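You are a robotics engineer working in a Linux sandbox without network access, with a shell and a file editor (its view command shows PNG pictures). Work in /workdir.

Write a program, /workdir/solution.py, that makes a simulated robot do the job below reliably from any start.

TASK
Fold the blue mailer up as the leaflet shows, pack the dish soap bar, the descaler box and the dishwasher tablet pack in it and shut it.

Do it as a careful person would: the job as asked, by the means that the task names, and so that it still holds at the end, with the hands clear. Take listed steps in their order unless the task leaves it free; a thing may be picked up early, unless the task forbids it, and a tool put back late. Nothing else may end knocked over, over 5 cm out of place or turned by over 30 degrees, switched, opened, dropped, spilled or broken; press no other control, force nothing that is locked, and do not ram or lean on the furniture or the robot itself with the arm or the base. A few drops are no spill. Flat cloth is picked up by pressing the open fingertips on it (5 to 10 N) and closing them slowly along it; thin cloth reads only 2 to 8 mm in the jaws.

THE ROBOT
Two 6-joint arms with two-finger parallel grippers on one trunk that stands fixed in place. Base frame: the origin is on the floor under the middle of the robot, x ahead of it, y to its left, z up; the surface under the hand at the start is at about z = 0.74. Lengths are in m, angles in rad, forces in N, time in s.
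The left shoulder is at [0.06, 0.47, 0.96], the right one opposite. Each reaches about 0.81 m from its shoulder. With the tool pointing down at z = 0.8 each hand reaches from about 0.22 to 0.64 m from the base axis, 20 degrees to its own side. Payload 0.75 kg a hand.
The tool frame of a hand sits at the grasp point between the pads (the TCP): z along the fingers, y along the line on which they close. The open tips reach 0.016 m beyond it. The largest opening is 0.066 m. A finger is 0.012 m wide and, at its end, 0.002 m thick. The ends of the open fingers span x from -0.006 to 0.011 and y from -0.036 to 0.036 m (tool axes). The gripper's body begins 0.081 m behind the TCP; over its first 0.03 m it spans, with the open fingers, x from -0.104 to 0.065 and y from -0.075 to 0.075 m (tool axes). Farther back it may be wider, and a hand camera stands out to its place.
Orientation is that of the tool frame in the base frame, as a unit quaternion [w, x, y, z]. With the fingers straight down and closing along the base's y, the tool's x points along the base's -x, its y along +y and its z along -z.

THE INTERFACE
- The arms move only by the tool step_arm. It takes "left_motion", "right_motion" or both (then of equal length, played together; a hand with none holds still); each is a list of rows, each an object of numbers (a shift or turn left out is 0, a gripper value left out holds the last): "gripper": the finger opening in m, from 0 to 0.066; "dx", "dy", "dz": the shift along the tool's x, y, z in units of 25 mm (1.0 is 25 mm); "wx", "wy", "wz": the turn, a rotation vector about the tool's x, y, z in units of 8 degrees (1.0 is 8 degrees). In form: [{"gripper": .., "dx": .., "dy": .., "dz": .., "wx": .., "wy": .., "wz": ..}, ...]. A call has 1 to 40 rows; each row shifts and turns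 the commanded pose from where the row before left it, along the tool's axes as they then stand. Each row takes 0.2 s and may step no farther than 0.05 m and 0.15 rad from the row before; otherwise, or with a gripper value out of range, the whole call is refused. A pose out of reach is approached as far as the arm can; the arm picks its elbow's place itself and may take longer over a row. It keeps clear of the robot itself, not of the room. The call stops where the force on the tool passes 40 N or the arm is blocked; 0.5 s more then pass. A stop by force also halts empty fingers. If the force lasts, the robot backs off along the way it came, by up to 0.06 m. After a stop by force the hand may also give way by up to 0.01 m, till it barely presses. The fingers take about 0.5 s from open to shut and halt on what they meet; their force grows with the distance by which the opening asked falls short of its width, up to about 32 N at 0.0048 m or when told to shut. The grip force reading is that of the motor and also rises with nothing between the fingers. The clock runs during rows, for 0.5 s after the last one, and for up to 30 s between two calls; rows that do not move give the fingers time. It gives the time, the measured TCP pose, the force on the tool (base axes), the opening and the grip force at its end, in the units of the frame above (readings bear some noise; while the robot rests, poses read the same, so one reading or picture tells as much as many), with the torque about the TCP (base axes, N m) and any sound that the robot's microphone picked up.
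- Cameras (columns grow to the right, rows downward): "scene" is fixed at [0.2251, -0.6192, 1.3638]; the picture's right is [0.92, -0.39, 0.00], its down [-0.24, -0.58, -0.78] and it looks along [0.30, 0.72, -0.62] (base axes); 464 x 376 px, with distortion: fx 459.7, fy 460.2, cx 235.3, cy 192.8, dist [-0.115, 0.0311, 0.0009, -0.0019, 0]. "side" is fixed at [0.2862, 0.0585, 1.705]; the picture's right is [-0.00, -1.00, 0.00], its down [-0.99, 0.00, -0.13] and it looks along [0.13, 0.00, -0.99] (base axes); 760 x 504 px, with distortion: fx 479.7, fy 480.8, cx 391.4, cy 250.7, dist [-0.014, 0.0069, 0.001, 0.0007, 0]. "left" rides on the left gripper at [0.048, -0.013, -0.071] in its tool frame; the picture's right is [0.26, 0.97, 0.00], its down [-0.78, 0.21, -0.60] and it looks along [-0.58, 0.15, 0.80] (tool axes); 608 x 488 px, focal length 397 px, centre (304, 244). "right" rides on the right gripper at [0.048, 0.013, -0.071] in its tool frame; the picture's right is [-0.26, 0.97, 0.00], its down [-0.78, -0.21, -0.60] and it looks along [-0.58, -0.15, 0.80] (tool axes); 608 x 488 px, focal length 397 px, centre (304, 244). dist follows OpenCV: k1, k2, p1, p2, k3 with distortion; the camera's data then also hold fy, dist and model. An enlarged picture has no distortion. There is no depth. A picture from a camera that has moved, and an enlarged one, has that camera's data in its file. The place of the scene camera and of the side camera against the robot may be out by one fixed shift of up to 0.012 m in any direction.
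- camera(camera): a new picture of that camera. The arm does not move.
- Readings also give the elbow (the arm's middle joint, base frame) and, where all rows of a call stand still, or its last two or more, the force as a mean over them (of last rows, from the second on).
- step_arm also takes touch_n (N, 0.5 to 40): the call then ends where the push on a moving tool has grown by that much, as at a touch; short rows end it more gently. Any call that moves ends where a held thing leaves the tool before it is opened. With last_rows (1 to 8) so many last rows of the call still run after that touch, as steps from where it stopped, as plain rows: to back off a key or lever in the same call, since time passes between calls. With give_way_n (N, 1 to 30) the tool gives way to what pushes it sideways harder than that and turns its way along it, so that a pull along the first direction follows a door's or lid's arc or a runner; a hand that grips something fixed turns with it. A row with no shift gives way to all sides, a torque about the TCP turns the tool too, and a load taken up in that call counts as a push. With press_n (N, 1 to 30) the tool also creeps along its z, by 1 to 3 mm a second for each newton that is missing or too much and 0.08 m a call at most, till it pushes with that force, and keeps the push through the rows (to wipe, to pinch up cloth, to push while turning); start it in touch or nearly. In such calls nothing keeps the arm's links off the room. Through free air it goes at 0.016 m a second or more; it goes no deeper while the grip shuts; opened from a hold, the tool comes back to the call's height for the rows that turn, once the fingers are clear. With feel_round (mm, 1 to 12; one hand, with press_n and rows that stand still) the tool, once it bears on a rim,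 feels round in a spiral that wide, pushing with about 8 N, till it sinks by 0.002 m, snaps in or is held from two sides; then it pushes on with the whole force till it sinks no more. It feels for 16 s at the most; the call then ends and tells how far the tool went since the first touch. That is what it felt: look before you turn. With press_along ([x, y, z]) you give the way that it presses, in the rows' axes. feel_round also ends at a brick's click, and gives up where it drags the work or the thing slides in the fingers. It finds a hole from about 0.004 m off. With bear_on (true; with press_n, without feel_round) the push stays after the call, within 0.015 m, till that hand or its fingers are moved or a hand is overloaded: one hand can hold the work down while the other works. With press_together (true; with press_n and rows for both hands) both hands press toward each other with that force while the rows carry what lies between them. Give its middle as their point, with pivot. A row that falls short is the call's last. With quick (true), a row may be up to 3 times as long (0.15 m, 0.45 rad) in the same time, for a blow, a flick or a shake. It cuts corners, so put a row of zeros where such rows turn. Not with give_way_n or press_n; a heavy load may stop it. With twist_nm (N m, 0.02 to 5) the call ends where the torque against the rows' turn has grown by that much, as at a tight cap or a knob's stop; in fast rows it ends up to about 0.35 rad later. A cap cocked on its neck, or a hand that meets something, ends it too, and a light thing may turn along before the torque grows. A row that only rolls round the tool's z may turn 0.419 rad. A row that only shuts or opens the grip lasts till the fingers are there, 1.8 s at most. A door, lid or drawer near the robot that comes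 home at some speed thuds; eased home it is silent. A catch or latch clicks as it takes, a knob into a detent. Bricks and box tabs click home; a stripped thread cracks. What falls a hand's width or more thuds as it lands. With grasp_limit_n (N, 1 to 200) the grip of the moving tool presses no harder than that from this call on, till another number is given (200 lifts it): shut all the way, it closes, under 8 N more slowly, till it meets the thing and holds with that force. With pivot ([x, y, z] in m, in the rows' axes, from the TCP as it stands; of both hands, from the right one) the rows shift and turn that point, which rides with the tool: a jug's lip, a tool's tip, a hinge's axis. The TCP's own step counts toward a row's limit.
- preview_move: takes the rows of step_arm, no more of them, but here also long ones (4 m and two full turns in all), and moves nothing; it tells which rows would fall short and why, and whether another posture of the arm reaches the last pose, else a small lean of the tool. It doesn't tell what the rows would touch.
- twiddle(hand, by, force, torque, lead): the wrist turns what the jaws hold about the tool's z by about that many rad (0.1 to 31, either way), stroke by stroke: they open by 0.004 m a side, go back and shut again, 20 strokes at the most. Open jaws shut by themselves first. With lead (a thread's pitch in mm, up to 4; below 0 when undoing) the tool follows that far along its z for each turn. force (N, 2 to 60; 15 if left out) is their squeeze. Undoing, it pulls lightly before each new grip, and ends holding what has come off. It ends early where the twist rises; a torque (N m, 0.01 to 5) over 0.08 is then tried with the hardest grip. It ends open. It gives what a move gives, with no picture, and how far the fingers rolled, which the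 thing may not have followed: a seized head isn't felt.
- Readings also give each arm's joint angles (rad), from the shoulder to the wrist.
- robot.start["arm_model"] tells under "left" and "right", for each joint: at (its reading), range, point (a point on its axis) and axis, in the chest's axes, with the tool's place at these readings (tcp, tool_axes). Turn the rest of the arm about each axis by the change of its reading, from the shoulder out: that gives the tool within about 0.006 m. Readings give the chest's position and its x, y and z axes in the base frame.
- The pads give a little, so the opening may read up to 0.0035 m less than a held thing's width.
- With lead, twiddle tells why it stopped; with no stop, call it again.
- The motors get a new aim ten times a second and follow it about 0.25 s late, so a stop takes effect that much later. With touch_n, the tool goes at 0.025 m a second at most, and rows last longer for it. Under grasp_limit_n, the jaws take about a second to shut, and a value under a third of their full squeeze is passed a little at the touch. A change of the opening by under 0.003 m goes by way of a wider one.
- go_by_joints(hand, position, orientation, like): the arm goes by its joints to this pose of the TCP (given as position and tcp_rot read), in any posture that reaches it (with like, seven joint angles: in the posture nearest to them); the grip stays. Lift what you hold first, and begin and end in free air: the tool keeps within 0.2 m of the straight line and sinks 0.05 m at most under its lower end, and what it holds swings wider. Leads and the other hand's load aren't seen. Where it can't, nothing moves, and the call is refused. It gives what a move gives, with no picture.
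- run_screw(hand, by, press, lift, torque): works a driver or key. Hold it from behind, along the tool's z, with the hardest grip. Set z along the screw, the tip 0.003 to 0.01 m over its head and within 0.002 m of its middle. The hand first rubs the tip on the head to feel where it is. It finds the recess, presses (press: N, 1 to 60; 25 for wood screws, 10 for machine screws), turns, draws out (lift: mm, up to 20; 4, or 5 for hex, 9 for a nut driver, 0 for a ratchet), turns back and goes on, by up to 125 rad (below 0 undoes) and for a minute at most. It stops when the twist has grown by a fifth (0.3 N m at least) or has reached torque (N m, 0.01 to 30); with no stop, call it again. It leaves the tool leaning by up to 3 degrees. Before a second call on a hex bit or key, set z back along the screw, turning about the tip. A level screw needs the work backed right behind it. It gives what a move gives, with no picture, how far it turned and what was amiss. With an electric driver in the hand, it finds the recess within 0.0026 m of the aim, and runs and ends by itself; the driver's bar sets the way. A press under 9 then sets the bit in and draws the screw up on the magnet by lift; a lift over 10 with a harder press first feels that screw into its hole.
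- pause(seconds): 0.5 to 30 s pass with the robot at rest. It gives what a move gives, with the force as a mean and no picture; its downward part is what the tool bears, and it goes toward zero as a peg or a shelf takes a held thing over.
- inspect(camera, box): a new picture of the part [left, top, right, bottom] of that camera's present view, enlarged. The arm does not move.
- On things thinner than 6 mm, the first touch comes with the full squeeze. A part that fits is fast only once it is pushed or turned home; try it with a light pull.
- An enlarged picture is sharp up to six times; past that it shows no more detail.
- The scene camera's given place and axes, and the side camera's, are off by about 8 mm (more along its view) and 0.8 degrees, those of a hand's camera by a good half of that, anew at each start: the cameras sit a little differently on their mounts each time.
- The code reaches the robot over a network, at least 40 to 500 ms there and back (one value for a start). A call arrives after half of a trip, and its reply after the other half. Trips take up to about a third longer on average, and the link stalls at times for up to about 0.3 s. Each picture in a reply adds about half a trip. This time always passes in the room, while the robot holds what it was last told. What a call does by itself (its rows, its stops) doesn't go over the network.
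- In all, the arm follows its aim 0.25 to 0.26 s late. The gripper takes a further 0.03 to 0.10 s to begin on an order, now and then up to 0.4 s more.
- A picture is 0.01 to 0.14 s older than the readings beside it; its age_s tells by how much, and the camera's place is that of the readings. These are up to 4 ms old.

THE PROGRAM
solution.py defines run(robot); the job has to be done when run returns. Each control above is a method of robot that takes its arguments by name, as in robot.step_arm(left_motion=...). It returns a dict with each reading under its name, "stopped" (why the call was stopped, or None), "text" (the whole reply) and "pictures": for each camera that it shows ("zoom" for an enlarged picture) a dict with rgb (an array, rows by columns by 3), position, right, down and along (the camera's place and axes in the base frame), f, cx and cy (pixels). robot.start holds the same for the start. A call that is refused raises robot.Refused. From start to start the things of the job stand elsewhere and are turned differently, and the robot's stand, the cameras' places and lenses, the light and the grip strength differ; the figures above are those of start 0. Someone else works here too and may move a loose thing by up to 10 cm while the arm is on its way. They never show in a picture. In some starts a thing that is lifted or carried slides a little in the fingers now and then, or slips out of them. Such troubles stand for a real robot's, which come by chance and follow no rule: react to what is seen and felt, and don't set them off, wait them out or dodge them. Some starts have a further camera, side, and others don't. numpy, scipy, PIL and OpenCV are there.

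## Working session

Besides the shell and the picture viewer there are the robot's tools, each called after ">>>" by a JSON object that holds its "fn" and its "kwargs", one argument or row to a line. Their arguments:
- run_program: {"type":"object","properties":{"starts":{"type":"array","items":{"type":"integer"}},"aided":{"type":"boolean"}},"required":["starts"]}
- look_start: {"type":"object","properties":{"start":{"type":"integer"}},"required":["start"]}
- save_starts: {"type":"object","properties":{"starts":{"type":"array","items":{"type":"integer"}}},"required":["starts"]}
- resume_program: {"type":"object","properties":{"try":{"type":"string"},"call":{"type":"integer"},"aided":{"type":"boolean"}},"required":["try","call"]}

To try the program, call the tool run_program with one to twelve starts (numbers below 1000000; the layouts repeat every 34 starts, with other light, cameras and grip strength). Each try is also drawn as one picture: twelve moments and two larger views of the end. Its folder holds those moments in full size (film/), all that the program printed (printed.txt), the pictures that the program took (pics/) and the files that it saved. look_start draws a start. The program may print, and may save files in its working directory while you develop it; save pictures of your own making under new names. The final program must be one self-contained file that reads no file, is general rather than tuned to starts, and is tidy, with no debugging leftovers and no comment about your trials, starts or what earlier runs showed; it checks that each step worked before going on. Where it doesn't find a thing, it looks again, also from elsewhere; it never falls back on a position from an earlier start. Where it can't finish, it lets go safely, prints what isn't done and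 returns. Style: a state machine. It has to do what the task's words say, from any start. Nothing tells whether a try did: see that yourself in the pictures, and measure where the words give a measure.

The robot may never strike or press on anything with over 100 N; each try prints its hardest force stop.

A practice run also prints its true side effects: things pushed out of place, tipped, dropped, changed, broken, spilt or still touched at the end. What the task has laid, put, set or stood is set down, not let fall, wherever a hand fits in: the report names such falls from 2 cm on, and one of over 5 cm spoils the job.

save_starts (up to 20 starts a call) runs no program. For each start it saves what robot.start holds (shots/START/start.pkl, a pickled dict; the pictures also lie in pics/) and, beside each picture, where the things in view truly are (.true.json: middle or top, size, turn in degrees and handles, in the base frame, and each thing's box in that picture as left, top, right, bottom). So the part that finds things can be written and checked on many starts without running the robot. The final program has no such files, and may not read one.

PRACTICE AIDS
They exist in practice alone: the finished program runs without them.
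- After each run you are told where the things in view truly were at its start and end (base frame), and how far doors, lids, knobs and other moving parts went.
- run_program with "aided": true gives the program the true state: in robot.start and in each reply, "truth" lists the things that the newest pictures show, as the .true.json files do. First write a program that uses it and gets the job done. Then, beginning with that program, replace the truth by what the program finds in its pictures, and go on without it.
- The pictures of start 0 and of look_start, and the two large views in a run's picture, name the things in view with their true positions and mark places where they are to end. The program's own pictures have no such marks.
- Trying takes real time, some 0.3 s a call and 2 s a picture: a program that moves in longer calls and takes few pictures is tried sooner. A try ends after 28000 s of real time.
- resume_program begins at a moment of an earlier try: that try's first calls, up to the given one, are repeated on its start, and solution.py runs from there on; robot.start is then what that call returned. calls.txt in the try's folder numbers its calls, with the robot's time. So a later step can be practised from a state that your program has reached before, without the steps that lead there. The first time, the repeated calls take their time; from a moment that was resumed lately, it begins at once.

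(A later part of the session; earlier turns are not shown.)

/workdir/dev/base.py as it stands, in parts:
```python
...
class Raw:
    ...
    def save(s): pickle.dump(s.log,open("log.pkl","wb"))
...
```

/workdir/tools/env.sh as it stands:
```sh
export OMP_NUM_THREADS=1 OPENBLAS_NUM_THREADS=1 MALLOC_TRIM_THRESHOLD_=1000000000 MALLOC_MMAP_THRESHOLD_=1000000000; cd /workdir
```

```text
truly, parts that move: blue mailer left inner wall turns from 90 (shut) to 0 (open) degrees: -0 at the start, -0 to 110.7 on the way, 84.3 at the end; blue mailer left wall top turns from 90 (shut) to 0 (open) degrees: -0 at the start, -0 to 99.5 on the way, 95 at the end; blue mailer left outer wall turns from 90 (shut) to 0 (open) degrees: -0 at the start, -0.2 to 90.3 on the way, 89.6 at the end; blue mailer left back ear turns from 90 (shut) to 0 (open) degrees: 0 at the start, -48.4 to 145.4 on the way, 89.3 at the end; blue mailer left front ear turns from 90 (shut) to 0 (open) degrees: -0 at the start, -41 to 143.4 on the way, 89.3 at the end; blue mailer left lid wing turns from 90 (shut) to 0 (open) degrees: 0 at the start, -3 to 172 on the way, 99.3 at the end; blue mailer front wall turns from 90 (shut) to 0 (open) degrees: 0 at the start, 0 to 152.7 on the way, 86.4 at the end; blue mailer back wall turns from 90 (shut) to 0 (open) degrees: -0 at the start, -0 to 155 on the way, 91.2 at the end
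lay the blank straight: the dishwasher tablet pack has slipped out of the fingers
while letting go: stopped in row 2 (right hand): the held thing left the tool; the commanded pose is now the measured one
lay the blank straight: stopped in row 30 (right hand): the held thing left the tool; the commanded pose is now the measured one
pack the descaler box: the descaler box has been moved

start 269: the program ran to its end; ended at 1175 s after 821 calls; force stops 0; side effects: none; picture: runs/091_start269/film.png
truly, at the start (base frame, m): blue mailer middle [0.397, 0.031, 0.741], turned -99.0 degrees; dish soap bar middle [0.529, 0.196, 0.749], turned -142.0 degrees; blue mailer inside top [0.401, 0.031, 0.743], turned -99.0 degrees; descaler box middle [0.36, 0.314, 0.748], turned -47.0 degrees; dishwasher tablet pack middle [0.516, -0.305, 0.748], turned -73.0 degrees; vent tube middle [0.472, 0.375, 0.8], turned -90.0 degrees; vent tube middle [0.542, 0.375, 0.8], turned -90.0 degrees; blue mailer left inner wall middle [0.427, 0.213, 0.741], turned to -0.0 degrees (shut 90.0, open 0.0); blue mailer left wall top middle [0.421, 0.179, 0.741], turned to -0.0 degrees (shut 90.0, open 0.0); vent tube middle [0.612, 0.375, 0.8], turned -90.0 degrees; blue mailer left outer wall middle [0.416, 0.145, 0.741], turned to -0.0 degrees (shut 90.0, open 0.0); blue mailer left back ear middle [0.487, 0.118, 0.741], turned to 0.0 degrees (shut 90.0, open 0.0); blue mailer left front ear middle [0.339, 0.142, 0.741], turned to -0.0 degrees (shut 90.0, open 0.0); blue mailer right wall top middle [0.373, -0.117, 0.741], turned to -0.0 degrees (shut 90.0, open 0.0); blue mailer right outer wall middle [0.379, -0.082, 0.741], turned to -0.0 degrees (shut 90.0,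 open 0.0); blue mailer right front ear middle [0.307, -0.055, 0.741], turned to -0.0 degrees (shut 90.0, open 0.0)
truly, at the end (base frame, m): blue mailer middle [0.382, -0.031, 0.741], turned -87.0 degrees; dish soap bar middle [0.383, -0.029, 0.769], turned -177.0 degrees; blue mailer inside top [0.386, -0.031, 0.743], turned -87.0 degrees; descaler box middle [0.388, 0.0, 0.751], turned 1.0 degrees; dishwasher tablet pack middle [0.39, -0.057, 0.751], turned 3.0 degrees; vent tube middle [0.472, 0.375, 0.8], turned -90.0 degrees; vent tube middle [0.542, 0.375, 0.8], turned -90.0 degrees; bottle teat middle [0.452, 0.465, 0.758], turned -90.0 degrees; blue mailer right wall top middle [0.387, -0.111, 0.805], turned to 85.9 degrees (shut 90.0, open 0.0); vent tube middle [0.612, 0.375, 0.8], turned -90.0 degrees; blue mailer right outer wall middle [0.387, -0.115, 0.773], turned to 89.6 degrees (shut 90.0, open 0.0); blue mailer right front ear middle [0.359, -0.113, 0.773], turned to 89.3 degrees (shut 90.0, open 0.0); blue mailer right inner wall middle [0.387, -0.107, 0.774], turned to 93.4 degrees (shut 90.0, open 0.0); blue mailer right lid wing middle [0.388, -0.1, 0.78], turned to 98.7 degrees (shut 90.0, open 0.0); blue mailer right back ear middle [0.412, -0.11, 0.771], turned to 89.4 degrees (shut 90.0, open 0.0); bottle teat middle [0.537, 0.465, 0.758], turned -90.0 degrees
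truly, parts that move: blue mailer left inner wall turns from 90 (shut) to 0 (open) degrees: -0 at the start, -0 to 111.6 on the way, 93.3 at the end; blue mailer left wall top turns from 90 (shut) to 0 (open) degrees: -0 at the start, -0 to 98 on the way, 86 at the end; blue mailer left outer wall turns from 90 (shut) to 0 (open) degrees: -0 at the start, -0.2 to 90.4 on the way, 89.6 at the end; blue mailer left back ear turns from 90 (shut) to 0 (open) degrees: 0 at the start, -44.5 to 149.3 on the way, 89.4 at the end; blue mailer left front ear turns from 90 (shut) to 0 (open) degrees: -0 at the start, -45.1 to 137.8 on the way, 89.3 at the end; blue mailer right wall top turns from 90 (shut) to 0 (open) degrees: -0 at the start, -0 to 98.2 on the way, 85.9 at the end; blue mailer right outer wall turns from 90 (shut) to 0 (open) degrees: -0 at the start, -0.2 to 90.4 on the way, 89.6 at the end; blue mailer right front ear turns from 90 (shut) to 0 (open) degrees: -0 at the start, -45.1 to 137.9 on the way, 89.3 at the end

start 270: the program ran to its end; ended at 1439 s after 805 calls; force stops 0; side effects: none; picture: runs/091_start270/film.png
truly, at the start (base frame, m): blue mailer middle [0.349, -0.01, 0.741], turned -120.0 degrees; dish soap bar middle [0.318, 0.257, 0.749], turned -157.0 degrees; blue mailer inside top [0.353, -0.012, 0.743], turned -120.0 degrees; descaler box middle [0.432, 0.266, 0.748], turned 9.0 degrees; dishwasher tablet pack middle [0.415, -0.294, 0.748], turned -25.0 degrees; vent tube middle [0.442, 0.375, 0.8], turned -90.0 degrees; vent tube middle [0.372, 0.375, 0.8], turned -90.0 degrees; vent tube middle [0.512, 0.375, 0.8], turned -90.0 degrees; blue mailer left inner wall middle [0.441, 0.15, 0.741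], turned to -0.0 degrees (shut 90.0, open 0.0); blue mailer left wall top middle [0.424, 0.12, 0.741], turned to -0.0 degrees (shut 90.0, open 0.0); blue mailer left outer wall middle [0.407, 0.09, 0.741], turned to -0.0 degrees (shut 90.0, open 0.0); blue mailer left front ear middle [0.334, 0.114, 0.741], turned to -0.0 degrees (shut 90.0, open 0.0); blue mailer right outer wall middle [0.292, -0.109, 0.741], turned to -0.0 degrees (shut 90.0, open 0.0); blue mailer right back ear middle [0.365, -0.134, 0.741], turned to 0.0 degrees (shut 90.0, open 0.0); blue mailer right wall top middle [0.274, -0.139, 0.741], turned to -0.0 degrees (shut 90.0, open 0.0); blue mailer right inner wall middle [0.257, -0.169, 0.741], turned to -0.0 degrees (shut 90.0, open 0.0)
truly, at the end (base frame, m): blue mailer middle [0.372, -0.041, 0.741], turned -87.0 degrees; dish soap bar middle [0.372, -0.042, 0.769], turned -178.0 degrees; blue mailer inside top [0.376, -0.041, 0.743], turned -87.0 degrees; descaler box middle [0.375, -0.01, 0.751], turned 0.0 degrees; dishwasher tablet pack middle [0.375, -0.067, 0.751], turned 5.0 degrees; vent tube middle [0.372, 0.375, 0.8], turned -90.0 degrees; vent tube middle [0.442, 0.375, 0.8], turned -90.0 degrees; vent tube middle [0.512, 0.375, 0.8], turned -90.0 degrees; blue mailer right wall top middle [0.376, -0.121, 0.805], turned to 83.0 degrees (shut 90.0, open 0.0); bottle teat middle [0.352, 0.465, 0.758], turned -90.0 degrees; bottle teat middle [0.437, 0.465, 0.758], turned -90.0 degrees; blue mailer right outer wall middle [0.376, -0.125, 0.773], turned to 89.6 degrees (shut 90.0, open 0.0); blue mailer right front ear middle [0.349, -0.122, 0.772], turned to 89.4 degrees (shut 90.0, open 0.0); blue mailer right inner wall middle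 [0.376, -0.117, 0.775], turned to 96.3 degrees (shut 90.0, open 0.0); blue mailer right lid wing middle [0.378, -0.109, 0.78], turned to 99.5 degrees (shut 90.0, open 0.0); bottle teat middle [0.522, 0.465, 0.758], turned -90.0 degrees
truly, parts that move: blue mailer left inner wall turns from 90 (shut) to 0 (open) degrees: -0 at the start, -0 to 111.1 on the way, 96.6 at the end; blue mailer left wall top turns from 90 (shut) to 0 (open) degrees: -0 at the start, -0 to 99.1 on the way, 82.7 at the end; blue mailer left outer wall turns from 90 (shut) to 0 (open) degrees: -0 at the start, -0.2 to 90.4 on the way, 89.6 at the end; blue mailer left front ear turns from 90 (shut) to 0 (open) degrees: -0 at the start, -54.1 to 137.7 on the way, 89.8 at the end; blue mailer right outer wall turns from 90 (shut) to 0 (open) degrees: -0 at the start, -0.1 to 90.3 on the way, 89.6 at the end; blue mailer right back ear turns from 90 (shut) to 0 (open) degrees: 0 at the start, -48.2 to 140.5 on the way, 89.4 at the end; blue mailer right wall top turns from 90 (shut) to 0 (open) degrees: -0 at the start, -0 to 99.5 on the way, 83 at the end; blue mailer right inner wall turns from 90 (shut) to 0 (open) degrees: -0 at the start, -0 to 109.8 on the way, 96.3 at the end

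start 271: the program ran to its end; ended at 1399 s after 796 calls; force stops 0; side effects: none; picture: runs/091_start271/film.png
truly, at the start (base frame, m): blue mailer middle [0.398, -0.027, 0.741], turned -56.0 degrees; dish soap bar middle [0.347, 0.296, 0.749], turned 6.0 degrees; blue mailer inside top [0.401, -0.024, 0.743], turned -56.0 degrees; descaler box middle [0.535, 0.235, 0.748], turned 34.0 degrees; dishwasher tablet pack middle [0.66, -0.244, 0.748], turned -156.0 degrees; vent tube middle [0.422, 0.375, 0.8], turned -90.0 degrees; vent tube middle [0.492, 0.375, 0.8], turned -90.0 degrees; vent tube middle [0.562, 0.375, 0.8], turned -90.0 degrees; blue mailer front wall middle [0.334, -0.069, 0.741], turned to 0.0 degrees (shut 90.0, open 0.0); blue mailer left lid wing middle [0.472, 0.136, 0.741], turned to 0.0 degrees (shut 90.0, open 0.0); blue mailer left front ear middle [0.28, 0.015, 0.741], turned to -0.0 degrees (shut 90.0, open 0.0); blue mailer left back ear middle [0.406, 0.098, 0.741], turned to 0.0 degrees (shut 90.0, open 0.0); blue mailer right front ear middle [0.39, -0.151, 0.741], turned to -0.0 degrees (shut 90.0, open 0.0); bottle teat middle [0.402, 0.465, 0.758], turned -90.0 degrees; blue mailer left inner wall middle [0.296, 0.127, 0.741], turned to -0.0 degrees (shut 90.0, open 0.0); bottle teat middle [0.487, 0.465, 0.758], turned -90.0 degrees
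truly, at the end (base frame, m): blue mailer middle [0.365, -0.031, 0.741], turned -88.0 degrees; dish soap bar middle [0.367, -0.031, 0.769], turned 2.0 degrees; blue mailer inside top [0.369, -0.031, 0.743], turned -88.0 degrees; descaler box middle [0.37, 0.0, 0.751], turned 0.0 degrees; dishwasher tablet pack middle [0.37, -0.056, 0.751], turned -178.0 degrees; vent tube middle [0.422, 0.375, 0.8], turned -90.0 degrees; vent tube middle [0.492, 0.375, 0.8], turned -90.0 degrees; vent tube middle [0.562, 0.375, 0.8], turned -90.0 degrees; bottle teat middle [0.402, 0.465, 0.758], turned -90.0 degrees; blue mailer right wall top middle [0.368, -0.111, 0.805], turned to 81.8 degrees (shut 90.0, open 0.0); bottle teat middle [0.487, 0.465, 0.758], turned -90.0 degrees; blue mailer right outer wall middle [0.368, -0.114, 0.773], turned to 89.6 degrees (shut 90.0, open 0.0); blue mailer right inner wall middle [0.368, -0.107, 0.775], turned to 97.5 degrees (shut 90.0, open 0.0); blue mailer right front ear middle [0.34, -0.112, 0.773], turned to 89.3 degrees (shut 90.0, open 0.0); blue mailer right back ear middle [0.393, -0.11, 0.771], turned to 89.4 degrees (shut 90.0, open 0.0); blue mailer right lid wing middle [0.37, -0.099, 0.78], turned to 99.5 degrees (shut 90.0, open 0.0)
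truly, parts that move: blue mailer front wall turns from 90 (shut) to 0 (open) degrees: 0 at the start, 0 to 154.6 on the way, 86 at the end; blue mailer left lid wing turns from 90 (shut) to 0 (open) degrees: 0 at the start, -1.5 to 172 on the way, 99.4 at the end; blue mailer left front ear turns from 90 (shut) to 0 (open) degrees: -0 at the start, -47.8 to 140.6 on the way, 89.3 at the end; blue mailer left back ear turns from 90 (shut) to 0 (open) degrees: 0 at the start, -44.9 to 151.3 on the way, 89.4 at the end; blue mailer right front ear turns from 90 (shut) to 0 (open) degrees: -0 at the start, -47.8 to 138 on the way, 89.3 at the end; blue mailer left inner wall turns from 90 (shut) to 0 (open) degrees: -0 at the start, -0 to 110 on the way, 97 at the end; blue mailer left wall top turns from 90 (shut) to 0 (open) degrees: -0 at the start, -0 to 99.4 on the way, 82.3 at the end; blue mailer left outer wall turns from 90 (shut) to 0 (open) degrees: -0 at the start, -0.2 to 90.3 on the way, 89.6 at the end
stand the back wall up: the right arm cannot reach [586. -74.  41.]

start 272: the program ran to its end; ended at 1254 s after 728 calls; force stops 0; side effects: none; picture: runs/091_start272/film.png
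truly, at the start (base frame, m): blue mailer middle [0.348, -0.039, 0.741], turned -71.0 degrees; dish soap bar middle [0.389, 0.256, 0.749], turned -152.0 degrees; blue mailer inside top [0.352, -0.038, 0.743], turned -71.0 degrees; descaler box middle [0.56, 0.254, 0.748], turned -131.0 degrees; dishwasher tablet pack middle [0.512, -0.218, 0.748], turned -144.0 degrees; blue mailer front wall middle [0.275, -0.065, 0.741], turned to 0.0 degrees (shut 90.0, open 0.0); blue mailer right front ear middle [0.31, -0.158, 0.741], turned to -0.0 degrees (shut 90.0, open 0.0); blue mailer right outer wall middle [0.386, -0.148, 0.741], turned to -0.0 degrees (shut 90.0, open 0.0); blue mailer right wall top middle [0.397, -0.181, 0.741], turned to -0.0 degrees (shut 90.0, open 0.0); blue mailer back wall middle [0.421, -0.014, 0.741], turned to -0.0 degrees (shut 90.0, open 0.0); blue mailer right back ear middle [0.452, -0.108, 0.741], turned to 0.0 degrees (shut 90.0, open 0.0); blue mailer right inner wall middle [0.409, -0.213, 0.741], turned to -0.0 degrees (shut 90.0, open 0.0); blue mailer left front ear middle [0.244, 0.03, 0.741], turned to -0.0 degrees (shut 90.0, open 0.0); vent tube middle [0.422, 0.375, 0.8], turned -90.0 degrees; blue mailer left outer wall middle [0.31, 0.069, 0.741], turned to -0.0 degrees (shut 90.0, open 0.0); blue mailer left back ear middle [0.386, 0.08, 0.741], turned to 0.0 degrees (shut 90.0, open 0.0)
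truly, at the end (base frame, m): blue mailer middle [0.366, -0.037, 0.741], turned -88.0 degrees; dish soap bar middle [0.368, -0.036, 0.769], turned -178.0 degrees; blue mailer inside top [0.37, -0.036, 0.743], turned -88.0 degrees; descaler box middle [0.371, -0.001, 0.751], turned 177.0 degrees; dishwasher tablet pack middle [0.365, -0.062, 0.751], turned 1.0 degrees; vent tube middle [0.422, 0.375, 0.8], turned -90.0 degrees; vent tube middle [0.492, 0.375, 0.8], turned -90.0 degrees; vent tube middle [0.562, 0.375, 0.8], turned -90.0 degrees; bottle teat middle [0.402, 0.465, 0.758], turned -90.0 degrees; blue mailer right wall top middle [0.369, -0.117, 0.805], turned to 82.1 degrees (shut 90.0, open 0.0); bottle teat middle [0.487, 0.465, 0.758], turned -90.0 degrees; blue mailer right outer wall middle [0.369, -0.12, 0.773], turned to 89.6 degrees (shut 90.0, open 0.0); blue mailer right front ear middle [0.341, -0.118, 0.773], turned to 89.3 degrees (shut 90.0, open 0.0); blue mailer right inner wall middle [0.368, -0.113, 0.775], turned to 97.2 degrees (shut 90.0, open 0.0); blue mailer right lid wing middle [0.37, -0.105, 0.78], turned to 99.2 degrees (shut 90.0, open 0.0); blue mailer left wall top middle [0.363, 0.044, 0.805], turned to 82.1 degrees (shut 90.0, open 0.0)
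truly, parts that move: blue mailer front wall turns from 90 (shut) to 0 (open) degrees: 0 at the start, 0 to 153.6 on the way, 86.3 at the end; blue mailer right front ear turns from 90 (shut) to 0 (open) degrees: -0 at the start, -44.4 to 138.8 on the way, 89.3 at the end; blue mailer right outer wall turns from 90 (shut) to 0 (open) degrees: -0 at the start, -0.1 to 90.4 on the way, 89.6 at the end; blue mailer right wall top turns from 90 (shut) to 0 (open) degrees: -0 at the start, -0 to 99.2 on the way, 82.1 at the end; blue mailer back wall turns from 90 (shut) to 0 (open) degrees: -0 at the start, -0 to 153.7 on the way, 91.2 at the end; blue mailer right back ear turns from 90 (shut) to 0 (open) degrees: 0 at the start, -44.1 to 141 on the way, 89.4 at the end; blue mailer right inner wall turns from 90 (shut) to 0 (open) degrees: -0 at the start, -0 to 111.9 on the way, 97.2 at the end; blue mailer left front ear turns from 90 (shut) to 0 (open) degrees: -0 at the start, -44.4 to 138.7 on the way, 89.4 at the end
pack the tablet pack: the dishwasher tablet pack has been moved

start 273: the program ran to its end; ended at 1195 s after 796 calls; force stops 0; side effects: none; picture: runs/091_start273/film.png
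truly, at the start (base frame, m): blue mailer middle [0.297, 0.082, 0.741], turned -118.0 degrees; dish soap bar middle [0.369, 0.366, 0.749], turned 89.0 degrees; blue mailer inside top [0.3, 0.08, 0.743], turned -118.0 degrees; descaler box middle [0.473, 0.339, 0.748], turned -22.0 degrees; dishwasher tablet pack middle [0.28, -0.183, 0.748], turned 65.0 degrees; blue mailer right back ear middle [0.317, -0.041, 0.741], turned to 0.0 degrees (shut 90.0, open 0.0); blue mailer right outer wall middle [0.243, -0.019, 0.741], turned to -0.0 degrees (shut 90.0, open 0.0); vent tube middle [0.322, 0.475, 0.8], turned -90.0 degrees; blue mailer right wall top middle [0.227, -0.05, 0.741], turned to -0.0 degrees (shut 90.0, open 0.0); vent tube middle [0.392, 0.475, 0.8], turned -90.0 degrees; blue mailer back wall middle [0.365, 0.046, 0.741], turned to -0.0 degrees (shut 90.0, open 0.0); blue mailer right front ear middle [0.184, 0.029, 0.741], turned to -0.0 degrees (shut 90.0, open 0.0); blue mailer right inner wall middle [0.211, -0.08, 0.741], turned to -0.0 degrees (shut 90.0, open 0.0); blue mailer right lid wing middle [0.387, -0.072, 0.741], turned to 0.0 degrees (shut 90.0, open 0.0); vent tube middle [0.462, 0.475, 0.8], turned -90.0 degrees; blue mailer front wall middle [0.229, 0.118, 0.741], turned to 0.0 degrees (shut 90.0, open 0.0)
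truly, at the end (base frame, m): blue mailer middle [0.372, -0.022, 0.741], turned -87.0 degrees; dish soap bar middle [0.375, -0.024, 0.769], turned 3.0 degrees; blue mailer inside top [0.376, -0.022, 0.743], turned -87.0 degrees; descaler box middle [0.375, 0.009, 0.751], turned 1.0 degrees; dishwasher tablet pack middle [0.374, -0.049, 0.751], turned -176.0 degrees; vent tube middle [0.392, 0.475, 0.8], turned -90.0 degrees; vent tube middle [0.322, 0.475, 0.8], turned -90.0 degrees; vent tube middle [0.462, 0.475, 0.8], turned -90.0 degrees; blue mailer right wall top middle [0.376, -0.103, 0.805], turned to 82.6 degrees (shut 90.0, open 0.0); blue mailer right outer wall middle [0.376, -0.106, 0.773], turned to 89.6 degrees (shut 90.0, open 0.0); blue mailer right front ear middle [0.348, -0.104, 0.773], turned to 89.3 degrees (shut 90.0, open 0.0); blue mailer right inner wall middle [0.376, -0.099, 0.775], turned to 96.7 degrees (shut 90.0, open 0.0); blue mailer right lid wing middle [0.378, -0.091, 0.78], turned to 98.8 degrees (shut 90.0, open 0.0); blue mailer right back ear middle [0.401, -0.101, 0.771], turned to 89.4 degrees (shut 90.0, open 0.0); blue mailer left wall top middle [0.367, 0.058, 0.805], turned to 83.1 degrees (shut 90.0, open 0.0); bottle teat middle [0.302, 0.565, 0.758], turned -90.0 degrees
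truly, parts that move: blue mailer right back ear turns from 90 (shut) to 0 (open) degrees: 0 at the start, -44.2 to 142.9 on the way, 89.4 at the end; blue mailer right outer wall turns from 90 (shut) to 0 (open) degrees: -0 at the start, -0.1 to 90.4 on the way, 89.6 at the end; blue mailer right wall top turns from 90 (shut) to 0 (open) degrees: -0 at the start, -0 to 98.5 on the way, 82.6 at the end; blue mailer back wall turns from 90 (shut) to 0 (open) degrees: -0 at the start, -0 to 153.7 on the way, 91.2 at the end; blue mailer right front ear turns from 90 (shut) to 0 (open) degrees: -0 at the start, -40.7 to 140.7 on the way, 89.3 at the end; blue mailer right inner wall turns from 90 (shut) to 0 (open) degrees: -0 at the start, -0 to 110.3 on the way, 96.7 at the end; blue mailer right lid wing turns from 90 (shut) to 0 (open) degrees: 0 at the start, -0.2 to 172 on the way, 98.8 at the end; blue mailer front wall turns from 90 (shut) to 0 (open) degrees: 0 at the start, 0 to 152.6 on the way, 86.3 at the end

start 274: the program ran to its end; ended at 1287 s after 746 calls; force stops 0; side effects: none; picture: runs/091_start274/film.png
truly, at the start (base frame, m): blue mailer middle [0.39, 0.039, 0.741], turned -123.0 degrees; dish soap bar middle [0.313, 0.362, 0.749], turned -170.0 degrees; blue mailer inside top [0.394, 0.037, 0.743], turned -123.0 degrees; descaler box middle [0.43, 0.323, 0.748], turned -21.0 degrees; dishwasher tablet pack middle [0.287, -0.225, 0.748], turned 25.0 degrees; vent tube middle [0.442, 0.475, 0.8], turned -90.0 degrees; vent tube middle [0.372, 0.475, 0.8], turned -90.0 degrees; vent tube middle [0.512, 0.475, 0.8], turned -90.0 degrees; blue mailer right wall top middle [0.309, -0.087, 0.741], turned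 to -0.0 degrees (shut 90.0, open 0.0); blue mailer right inner wall middle [0.291, -0.116, 0.741], turned to -0.0 degrees (shut 90.0, open 0.0); blue mailer right outer wall middle [0.328, -0.058, 0.741], turned to -0.0 degrees (shut 90.0, open 0.0); blue mailer right front ear middle [0.273, -0.004, 0.741], turned to -0.0 degrees (shut 90.0, open 0.0); blue mailer right back ear middle [0.4, -0.086, 0.741], turned to 0.0 degrees (shut 90.0, open 0.0); blue mailer left inner wall middle [0.49, 0.193, 0.741], turned to -0.0 degrees (shut 90.0, open 0.0); blue mailer front wall middle [0.326, 0.08, 0.741], turned to 0.0 degrees (shut 90.0, open 0.0); blue mailer left wall top middle [0.472, 0.165, 0.741], turned to -0.0 degrees (shut 90.0, open 0.0)
truly, at the end (base frame, m): blue mailer middle [0.37, -0.021, 0.741], turned -88.0 degrees; dish soap bar middle [0.369, -0.02, 0.769], turned 2.0 degrees; blue mailer inside top [0.374, -0.021, 0.743], turned -88.0 degrees; descaler box middle [0.371, 0.013, 0.751], turned 177.0 degrees; dishwasher tablet pack middle [0.373, -0.046, 0.751], turned -177.0 degrees; vent tube middle [0.372, 0.475, 0.8], turned -90.0 degrees; vent tube middle [0.442, 0.475, 0.8], turned -90.0 degrees; vent tube middle [0.512, 0.475, 0.8], turned -90.0 degrees; blue mailer right wall top middle [0.373, -0.101, 0.805], turned to 81.8 degrees (shut 90.0, open 0.0); blue mailer right outer wall middle [0.373, -0.104, 0.773], turned to 89.6 degrees (shut 90.0, open 0.0); blue mailer right front ear middle [0.344, -0.102, 0.773], turned to 89.3 degrees (shut 90.0, open 0.0); blue mailer right inner wall middle [0.373, -0.097, 0.775], turned to 97.4 degrees (shut 90.0, open 0.0); blue mailer right back ear middle [0.398, -0.1, 0.771], turned to 89.4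 degrees (shut 90.0, open 0.0); blue mailer right lid wing middle [0.374, -0.089, 0.78], turned to 99.3 degrees (shut 90.0, open 0.0); blue mailer left wall top middle [0.367, 0.059, 0.805], turned to 82.2 degrees (shut 90.0, open 0.0); bottle teat middle [0.352, 0.565, 0.758], turned -90.0 degrees
truly, parts that move: blue mailer right wall top turns from 90 (shut) to 0 (open) degrees: -0 at the start, -0 to 97.4 on the way, 81.8 at the end; blue mailer right inner wall turns from 90 (shut) to 0 (open) degrees: -0 at the start, -0 to 111 on the way, 97.4 at the end; blue mailer right outer wall turns from 90 (shut) to 0 (open) degrees: -0 at the start, -0.1 to 90.4 on the way, 89.6 at the end; blue mailer right front ear turns from 90 (shut) to 0 (open) degrees: -0 at the start, -49.1 to 138 on the way, 89.3 at the end; blue mailer right back ear turns from 90 (shut) to 0 (open) degrees: 0 at the start, -46.4 to 141.9 on the way, 89.4 at the end; blue mailer left inner wall turns from 90 (shut) to 0 (open) degrees: -0 at the start, -0 to 111 on the way, 97.1 at the end; blue mailer front wall turns from 90 (shut) to 0 (open) degrees: 0 at the start, 0 to 155.1 on the way, 85.4 at the end; blue mailer left wall top turns from 90 (shut) to 0 (open) degrees: -0 at the start, -0 to 97.7 on the way, 82.2 at the end
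lay the blank straight: the dishwasher tablet pack has been moved
```

```bash
cd /workdir; . tools/env.sh; cat > tools/ends.py <<'E'
import glob, sys
from PIL import Image, ImageDraw
run=sys.argv[1]
ds=sorted(glob.glob(f'runs/{run}_start*'))
M=Image.new('RGB',(1440,250*((len(ds)+3)//4)))
for i,d in enumerate(ds):
    f=sorted(glob.glob(d+'/pics/*_zoom.png'),key=lambda f:int(f.split('/')[-1].split('_')[0]))[-1]
    t=Image.open(f).convert('RGB'); t.thumbnail((360,250)); ImageDraw.Draw(t).text((4,4),d[-3:],fill=(255,0,0)); M.paste(t,(360*(i%4),250*(i//4)))
M.save(f'tmp/ends_{run}.png')
E
python3 tools/ends.py 091
```

```text
(no output)
```

View /workdir/tmp/ends_091.png

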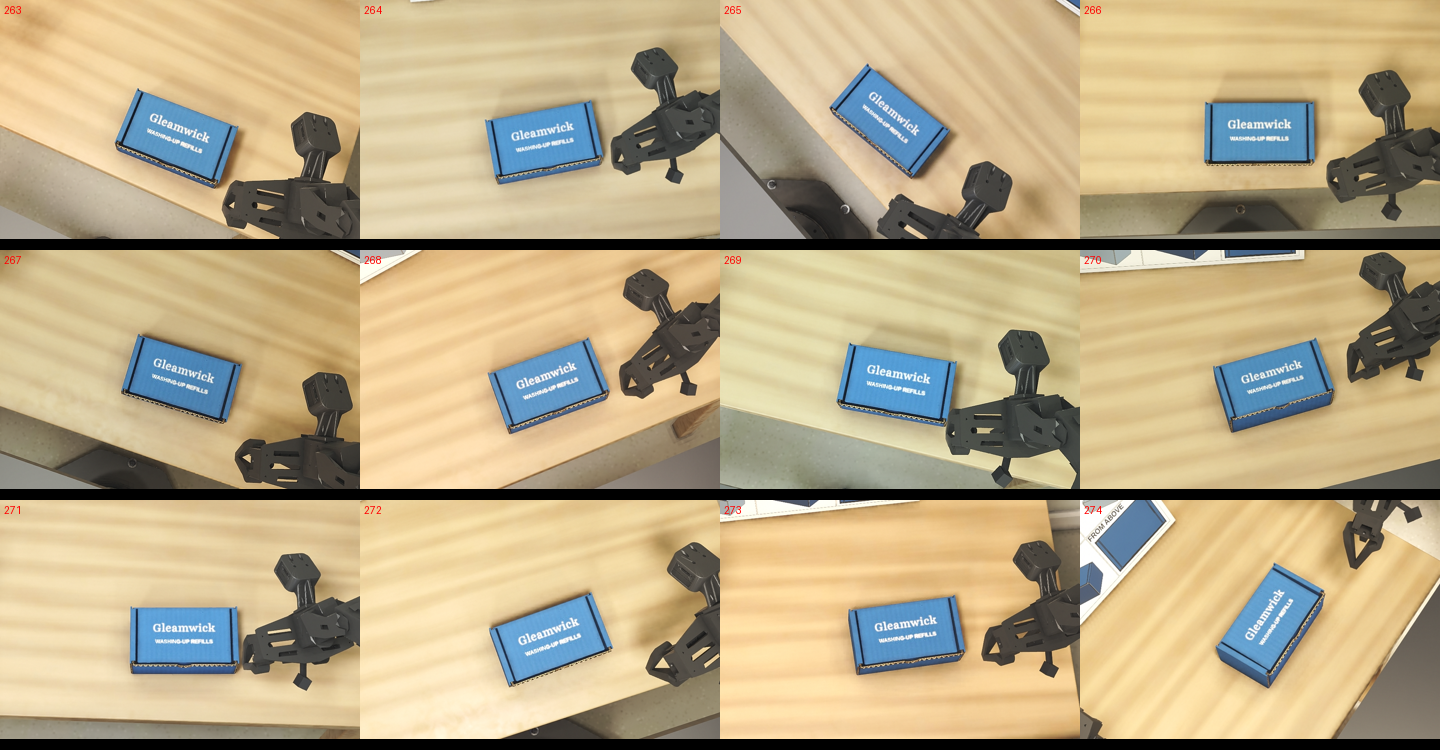

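>>> {"fn": "run_program", "kwargs": {
  "starts": [275,276,277,278,279,280,281,282,283,284,285,286],
  "aided": false
}}

```text
start 275: the program ran to its end; ended at 1476 s after 947 calls; force stops 0; side effects: none; picture: runs/092_start275/film.png
truly, at the start (base frame, m): blue mailer middle [0.325, -0.175, 0.741], turned -78.0 degrees; dish soap bar middle [0.507, 0.131, 0.749], turned 107.0 degrees; blue mailer inside top [0.329, -0.174, 0.743], turned -78.0 degrees; descaler box middle [0.299, 0.141, 0.748], turned -66.0 degrees; dishwasher tablet pack middle [0.519, -0.321, 0.748], turned -84.0 degrees; blue mailer right inner wall middle [0.363, -0.354, 0.741], turned to -0.0 degrees (shut 90.0, open 0.0); blue mailer right wall top middle [0.356, -0.321, 0.741], turned to -0.0 degrees (shut 90.0, open 0.0); blue mailer right back ear middle [0.419, -0.256, 0.741], turned to 0.0 degrees (shut 90.0, open 0.0); blue mailer right outer wall middle [0.349, -0.287, 0.741], turned to -0.0 degrees (shut 90.0, open 0.0); blue mailer right lid wing middle [0.493, -0.236, 0.741], turned to 0.0 degrees (shut 90.0, open 0.0); blue mailer left inner wall middle [0.287, 0.005, 0.741], turned to -0.0 degrees (shut 90.0, open 0.0); blue mailer left wall top middle [0.294, -0.028, 0.741], turned to -0.0 degrees (shut 90.0, open 0.0); blue mailer left back ear middle [0.378, -0.062, 0.741], turned to 0.0 degrees (shut 90.0, open 0.0); blue mailer left outer wall middle [0.301, -0.062, 0.741], turned to -0.0 degrees (shut 90.0, open 0.0); blue mailer right front ear middle [0.272, -0.288, 0.741], turned to -0.0 degrees (shut 90.0, open 0.0); blue mailer left lid wing middle [0.454, -0.051, 0.741], turned to 0.0 degrees (shut 90.0, open 0.0)
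truly, at the end (base frame, m): blue mailer middle [0.351, -0.068, 0.741], turned -96.0 degrees; dish soap bar middle [0.353, -0.07, 0.769], turned 174.0 degrees; blue mailer inside top [0.355, -0.068, 0.743], turned -96.0 degrees; descaler box middle [0.36, -0.038, 0.751], turned -8.0 degrees; dishwasher tablet pack middle [0.352, -0.093, 0.751], turned -5.0 degrees; vent tube middle [0.372, 0.275, 0.8], turned -90.0 degrees; vent tube middle [0.442, 0.275, 0.8], turned -90.0 degrees; vent tube middle [0.512, 0.275, 0.8], turned -90.0 degrees; bottle teat middle [0.352, 0.365, 0.758], turned -90.0 degrees; bottle teat middle [0.437, 0.365, 0.758], turned -90.0 degrees; blue mailer right wall top middle [0.343, -0.148, 0.805], turned to 82.8 degrees (shut 90.0, open 0.0); pink teat cover middle [0.312, 0.49, 0.759], turned -90.0 degrees; blue mailer right outer wall middle [0.343, -0.151, 0.773], turned to 89.6 degrees (shut 90.0, open 0.0); blue mailer right inner wall middle [0.343, -0.144, 0.775], turned to 96.4 degrees (shut 90.0, open 0.0); blue mailer right lid wing middle [0.347, -0.136, 0.78], turned to 98.9 degrees (shut 90.0, open 0.0); bottle teat middle [0.522, 0.365, 0.758], turned -90.0 degrees
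truly, parts that move: blue mailer right inner wall turns from 90 (shut) to 0 (open) degrees: -0 at the start, -0 to 100.1 on the way, 96.4 at the end; blue mailer right wall top turns from 90 (shut) to 0 (open) degrees: -0 at the start, -0 to 97.2 on the way, 82.8 at the end; blue mailer right back ear turns from 90 (shut) to 0 (open) degrees: 0 at the start, -41.9 to 143.1 on the way, 89.4 at the end; blue mailer right outer wall turns from 90 (shut) to 0 (open) degrees: -0 at the start, -0.1 to 90.4 on the way, 89.6 at the end; blue mailer right lid wing turns from 90 (shut) to 0 (open) degrees: 0 at the start, 0 to 172 on the way, 98.9 at the end; blue mailer left inner wall turns from 90 (shut) to 0 (open) degrees: -0 at the start, -0 to 110.6 on the way, 94.6 at the end; blue mailer left wall top turns from 90 (shut) to 0 (open) degrees: -0 at the start, -0.3 to 98.2 on the way, 84.7 at the end; blue mailer left back ear turns from 90 (shut) to 0 (open) degrees: 0 at the start, -41.9 to 147 on the way, 89.4 at the end
pack the soap bar: stopped in row 9 (left hand): the held thing left the tool; the commanded pose is now the measured one

start 276: the program ran to its end; ended at 1128 s after 771 calls; force stops 0; side effects: none; picture: runs/092_start276/film.png
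truly, at the start (base frame, m): blue mailer middle [0.358, -0.042, 0.741], turned -81.0 degrees; dish soap bar middle [0.439, 0.187, 0.749], turned 149.0 degrees; blue mailer inside top [0.362, -0.042, 0.743], turned -81.0 degrees; descaler box middle [0.568, 0.2, 0.748], turned -156.0 degrees; dishwasher tablet pack middle [0.53, -0.267, 0.748], turned -20.0 degrees; blue mailer left inner wall middle [0.329, 0.139, 0.741], turned to -0.0 degrees (shut 90.0, open 0.0); blue mailer left wall top middle [0.334, 0.106, 0.741], turned to -0.0 degrees (shut 90.0, open 0.0); blue mailer left outer wall middle [0.34, 0.071, 0.741], turned to -0.0 degrees (shut 90.0, open 0.0); vent tube middle [0.372, 0.375, 0.8], turned -90.0 degrees; blue mailer left front ear middle [0.268, 0.044, 0.741], turned to -0.0 degrees (shut 90.0, open 0.0); blue mailer left back ear middle [0.417, 0.068, 0.741], turned to 0.0 degrees (shut 90.0, open 0.0); blue mailer right front ear middle [0.299, -0.153, 0.741], turned to -0.0 degrees (shut 90.0, open 0.0); blue mailer right outer wall middle [0.376, -0.156, 0.741], turned to -0.0 degrees (shut 90.0, open 0.0); blue mailer front wall middle [0.282, -0.055, 0.741], turned to 0.0 degrees (shut 90.0, open 0.0); blue mailer right wall top middle [0.382, -0.19, 0.741], turned to -0.0 degrees (shut 90.0, open 0.0); vent tube middle [0.442, 0.375, 0.8], turned -90.0 degrees
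truly, at the end (base frame, m): blue mailer middle [0.369, -0.031, 0.741], turned -88.0 degrees; dish soap bar middle [0.369, -0.027, 0.769], turned 1.0 degrees; blue mailer inside top [0.373, -0.031, 0.743], turned -88.0 degrees; descaler box middle [0.37, -0.002, 0.751], turned -178.0 degrees; dishwasher tablet pack middle [0.374, -0.053, 0.751], turned 2.0 degrees; vent tube middle [0.372, 0.375, 0.8], turned -90.0 degrees; vent tube middle [0.442, 0.375, 0.8], turned -90.0 degrees; vent tube middle [0.512, 0.375, 0.8], turned -90.0 degrees; bottle teat middle [0.352, 0.465, 0.758], turned -90.0 degrees; bottle teat middle [0.437, 0.465, 0.758], turned -90.0 degrees; blue mailer right wall top middle [0.372, -0.111, 0.805], turned to 81.7 degrees (shut 90.0, open 0.0); blue mailer right outer wall middle [0.372, -0.114, 0.773], turned to 89.6 degrees (shut 90.0, open 0.0); blue mailer right front ear middle [0.344, -0.112, 0.773], turned to 89.3 degrees (shut 90.0, open 0.0); blue mailer right inner wall middle [0.372, -0.107, 0.775], turned to 97.6 degrees (shut 90.0, open 0.0); blue mailer right back ear middle [0.397, -0.11, 0.771], turned to 89.4 degrees (shut 90.0, open 0.0); blue mailer right lid wing middle [0.374, -0.099, 0.78], turned to 98.9 degrees (shut 90.0, open 0.0)
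truly, parts that move: blue mailer left inner wall turns from 90 (shut) to 0 (open) degrees: -0 at the start, -0 to 109.8 on the way, 97.5 at the end; blue mailer left wall top turns from 90 (shut) to 0 (open) degrees: -0 at the start, -0 to 97.4 on the way, 81.8 at the end; blue mailer left outer wall turns from 90 (shut) to 0 (open) degrees: -0 at the start, -0.3 to 90.3 on the way, 89.6 at the end; blue mailer left front ear turns from 90 (shut) to 0 (open) degrees: -0 at the start, -50.4 to 134.8 on the way, 89.3 at the end; blue mailer left back ear turns from 90 (shut) to 0 (open) degrees: 0 at the start, -41.1 to 146.5 on the way, 89.4 at the end; blue mailer right front ear turns from 90 (shut) to 0 (open) degrees: -0 at the start, -50.4 to 137.9 on the way, 89.3 at the end; blue mailer right outer wall turns from 90 (shut) to 0 (open) degrees: -0 at the start, -0.1 to 90.4 on the way, 89.6 at the end; blue mailer front wall turns from 90 (shut) to 0 (open) degrees: 0 at the start, 0 to 155.6 on the way, 86.2 at the end

start 277: the program ran to its end; ended at 1437 s after 827 calls; force stops 0; side effects: none; picture: runs/092_start277/film.png
truly, at the start (base frame, m): blue mailer middle [0.447, -0.143, 0.741], turned -125.0 degrees; dish soap bar middle [0.365, 0.192, 0.749], turned -116.0 degrees; blue mailer inside top [0.451, -0.145, 0.743], turned -125.0 degrees; descaler box middle [0.616, 0.089, 0.748], turned -18.0 degrees; dishwasher tablet pack middle [0.476, -0.381, 0.748], turned -14.0 degrees; blue mailer right back ear middle [0.452, -0.267, 0.741], turned to 0.0 degrees (shut 90.0, open 0.0); blue mailer right inner wall middle [0.342, -0.293, 0.741], turned to -0.0 degrees (shut 90.0, open 0.0); blue mailer right wall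 top middle [0.361, -0.265, 0.741], turned to -0.0 degrees (shut 90.0, open 0.0); blue mailer right outer wall middle [0.381, -0.237, 0.741], turned to -0.0 degrees (shut 90.0, open 0.0); blue mailer right lid wing middle [0.517, -0.307, 0.741], turned to 0.0 degrees (shut 90.0, open 0.0); blue mailer right front ear middle [0.328, -0.181, 0.741], turned to -0.0 degrees (shut 90.0, open 0.0); blue mailer back wall middle [0.511, -0.187, 0.741], turned to -0.0 degrees (shut 90.0, open 0.0); blue mailer lid middle [0.572, -0.23, 0.741], turned to -0.0 degrees (shut 90.0, open 0.0); blue mailer front wall middle [0.385, -0.098, 0.741], turned to 0.0 degrees (shut 90.0, open 0.0); blue mailer tuck flap middle [0.631, -0.271, 0.741], turned to -0.0 degrees (shut 90.0, open 0.0); blue mailer left back ear middle [0.566, -0.104, 0.741], turned to 0.0 degrees (shut 90.0, open 0.0)
truly, at the end (base frame, m): blue mailer middle [0.375, -0.049, 0.741], turned -86.0 degrees; dish soap bar middle [0.376, -0.049, 0.769], turned -176.0 degrees; blue mailer inside top [0.379, -0.049, 0.743], turned -86.0 degrees; descaler box middle [0.38, -0.01, 0.751], turned -3.0 degrees; dishwasher tablet pack middle [0.378, -0.072, 0.751], turned 4.0 degrees; vent tube middle [0.472, 0.325, 0.8], turned -90.0 degrees; vent tube middle [0.542, 0.325, 0.8], turned -90.0 degrees; blue mailer right wall top middle [0.381, -0.129, 0.805], turned to 82.3 degrees (shut 90.0, open 0.0); bottle teat middle [0.452, 0.415, 0.758], turned -90.0 degrees; vent tube middle [0.612, 0.325, 0.8], turned -90.0 degrees; blue mailer right outer wall middle [0.381, -0.132, 0.773], turned to 89.6 degrees (shut 90.0, open 0.0); blue mailer right front ear middle [0.353, -0.131, 0.773], turned to 89.3 degrees (shut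 90.0, open 0.0); blue mailer right inner wall middle [0.381, -0.125, 0.775], turned to 97.0 degrees (shut 90.0, open 0.0); blue mailer right lid wing middle [0.382, -0.117, 0.78], turned to 99.4 degrees (shut 90.0, open 0.0); blue mailer right back ear middle [0.406, -0.127, 0.771], turned to 89.4 degrees (shut 90.0, open 0.0); bottle teat middle [0.537, 0.415, 0.758], turned -90.0 degrees
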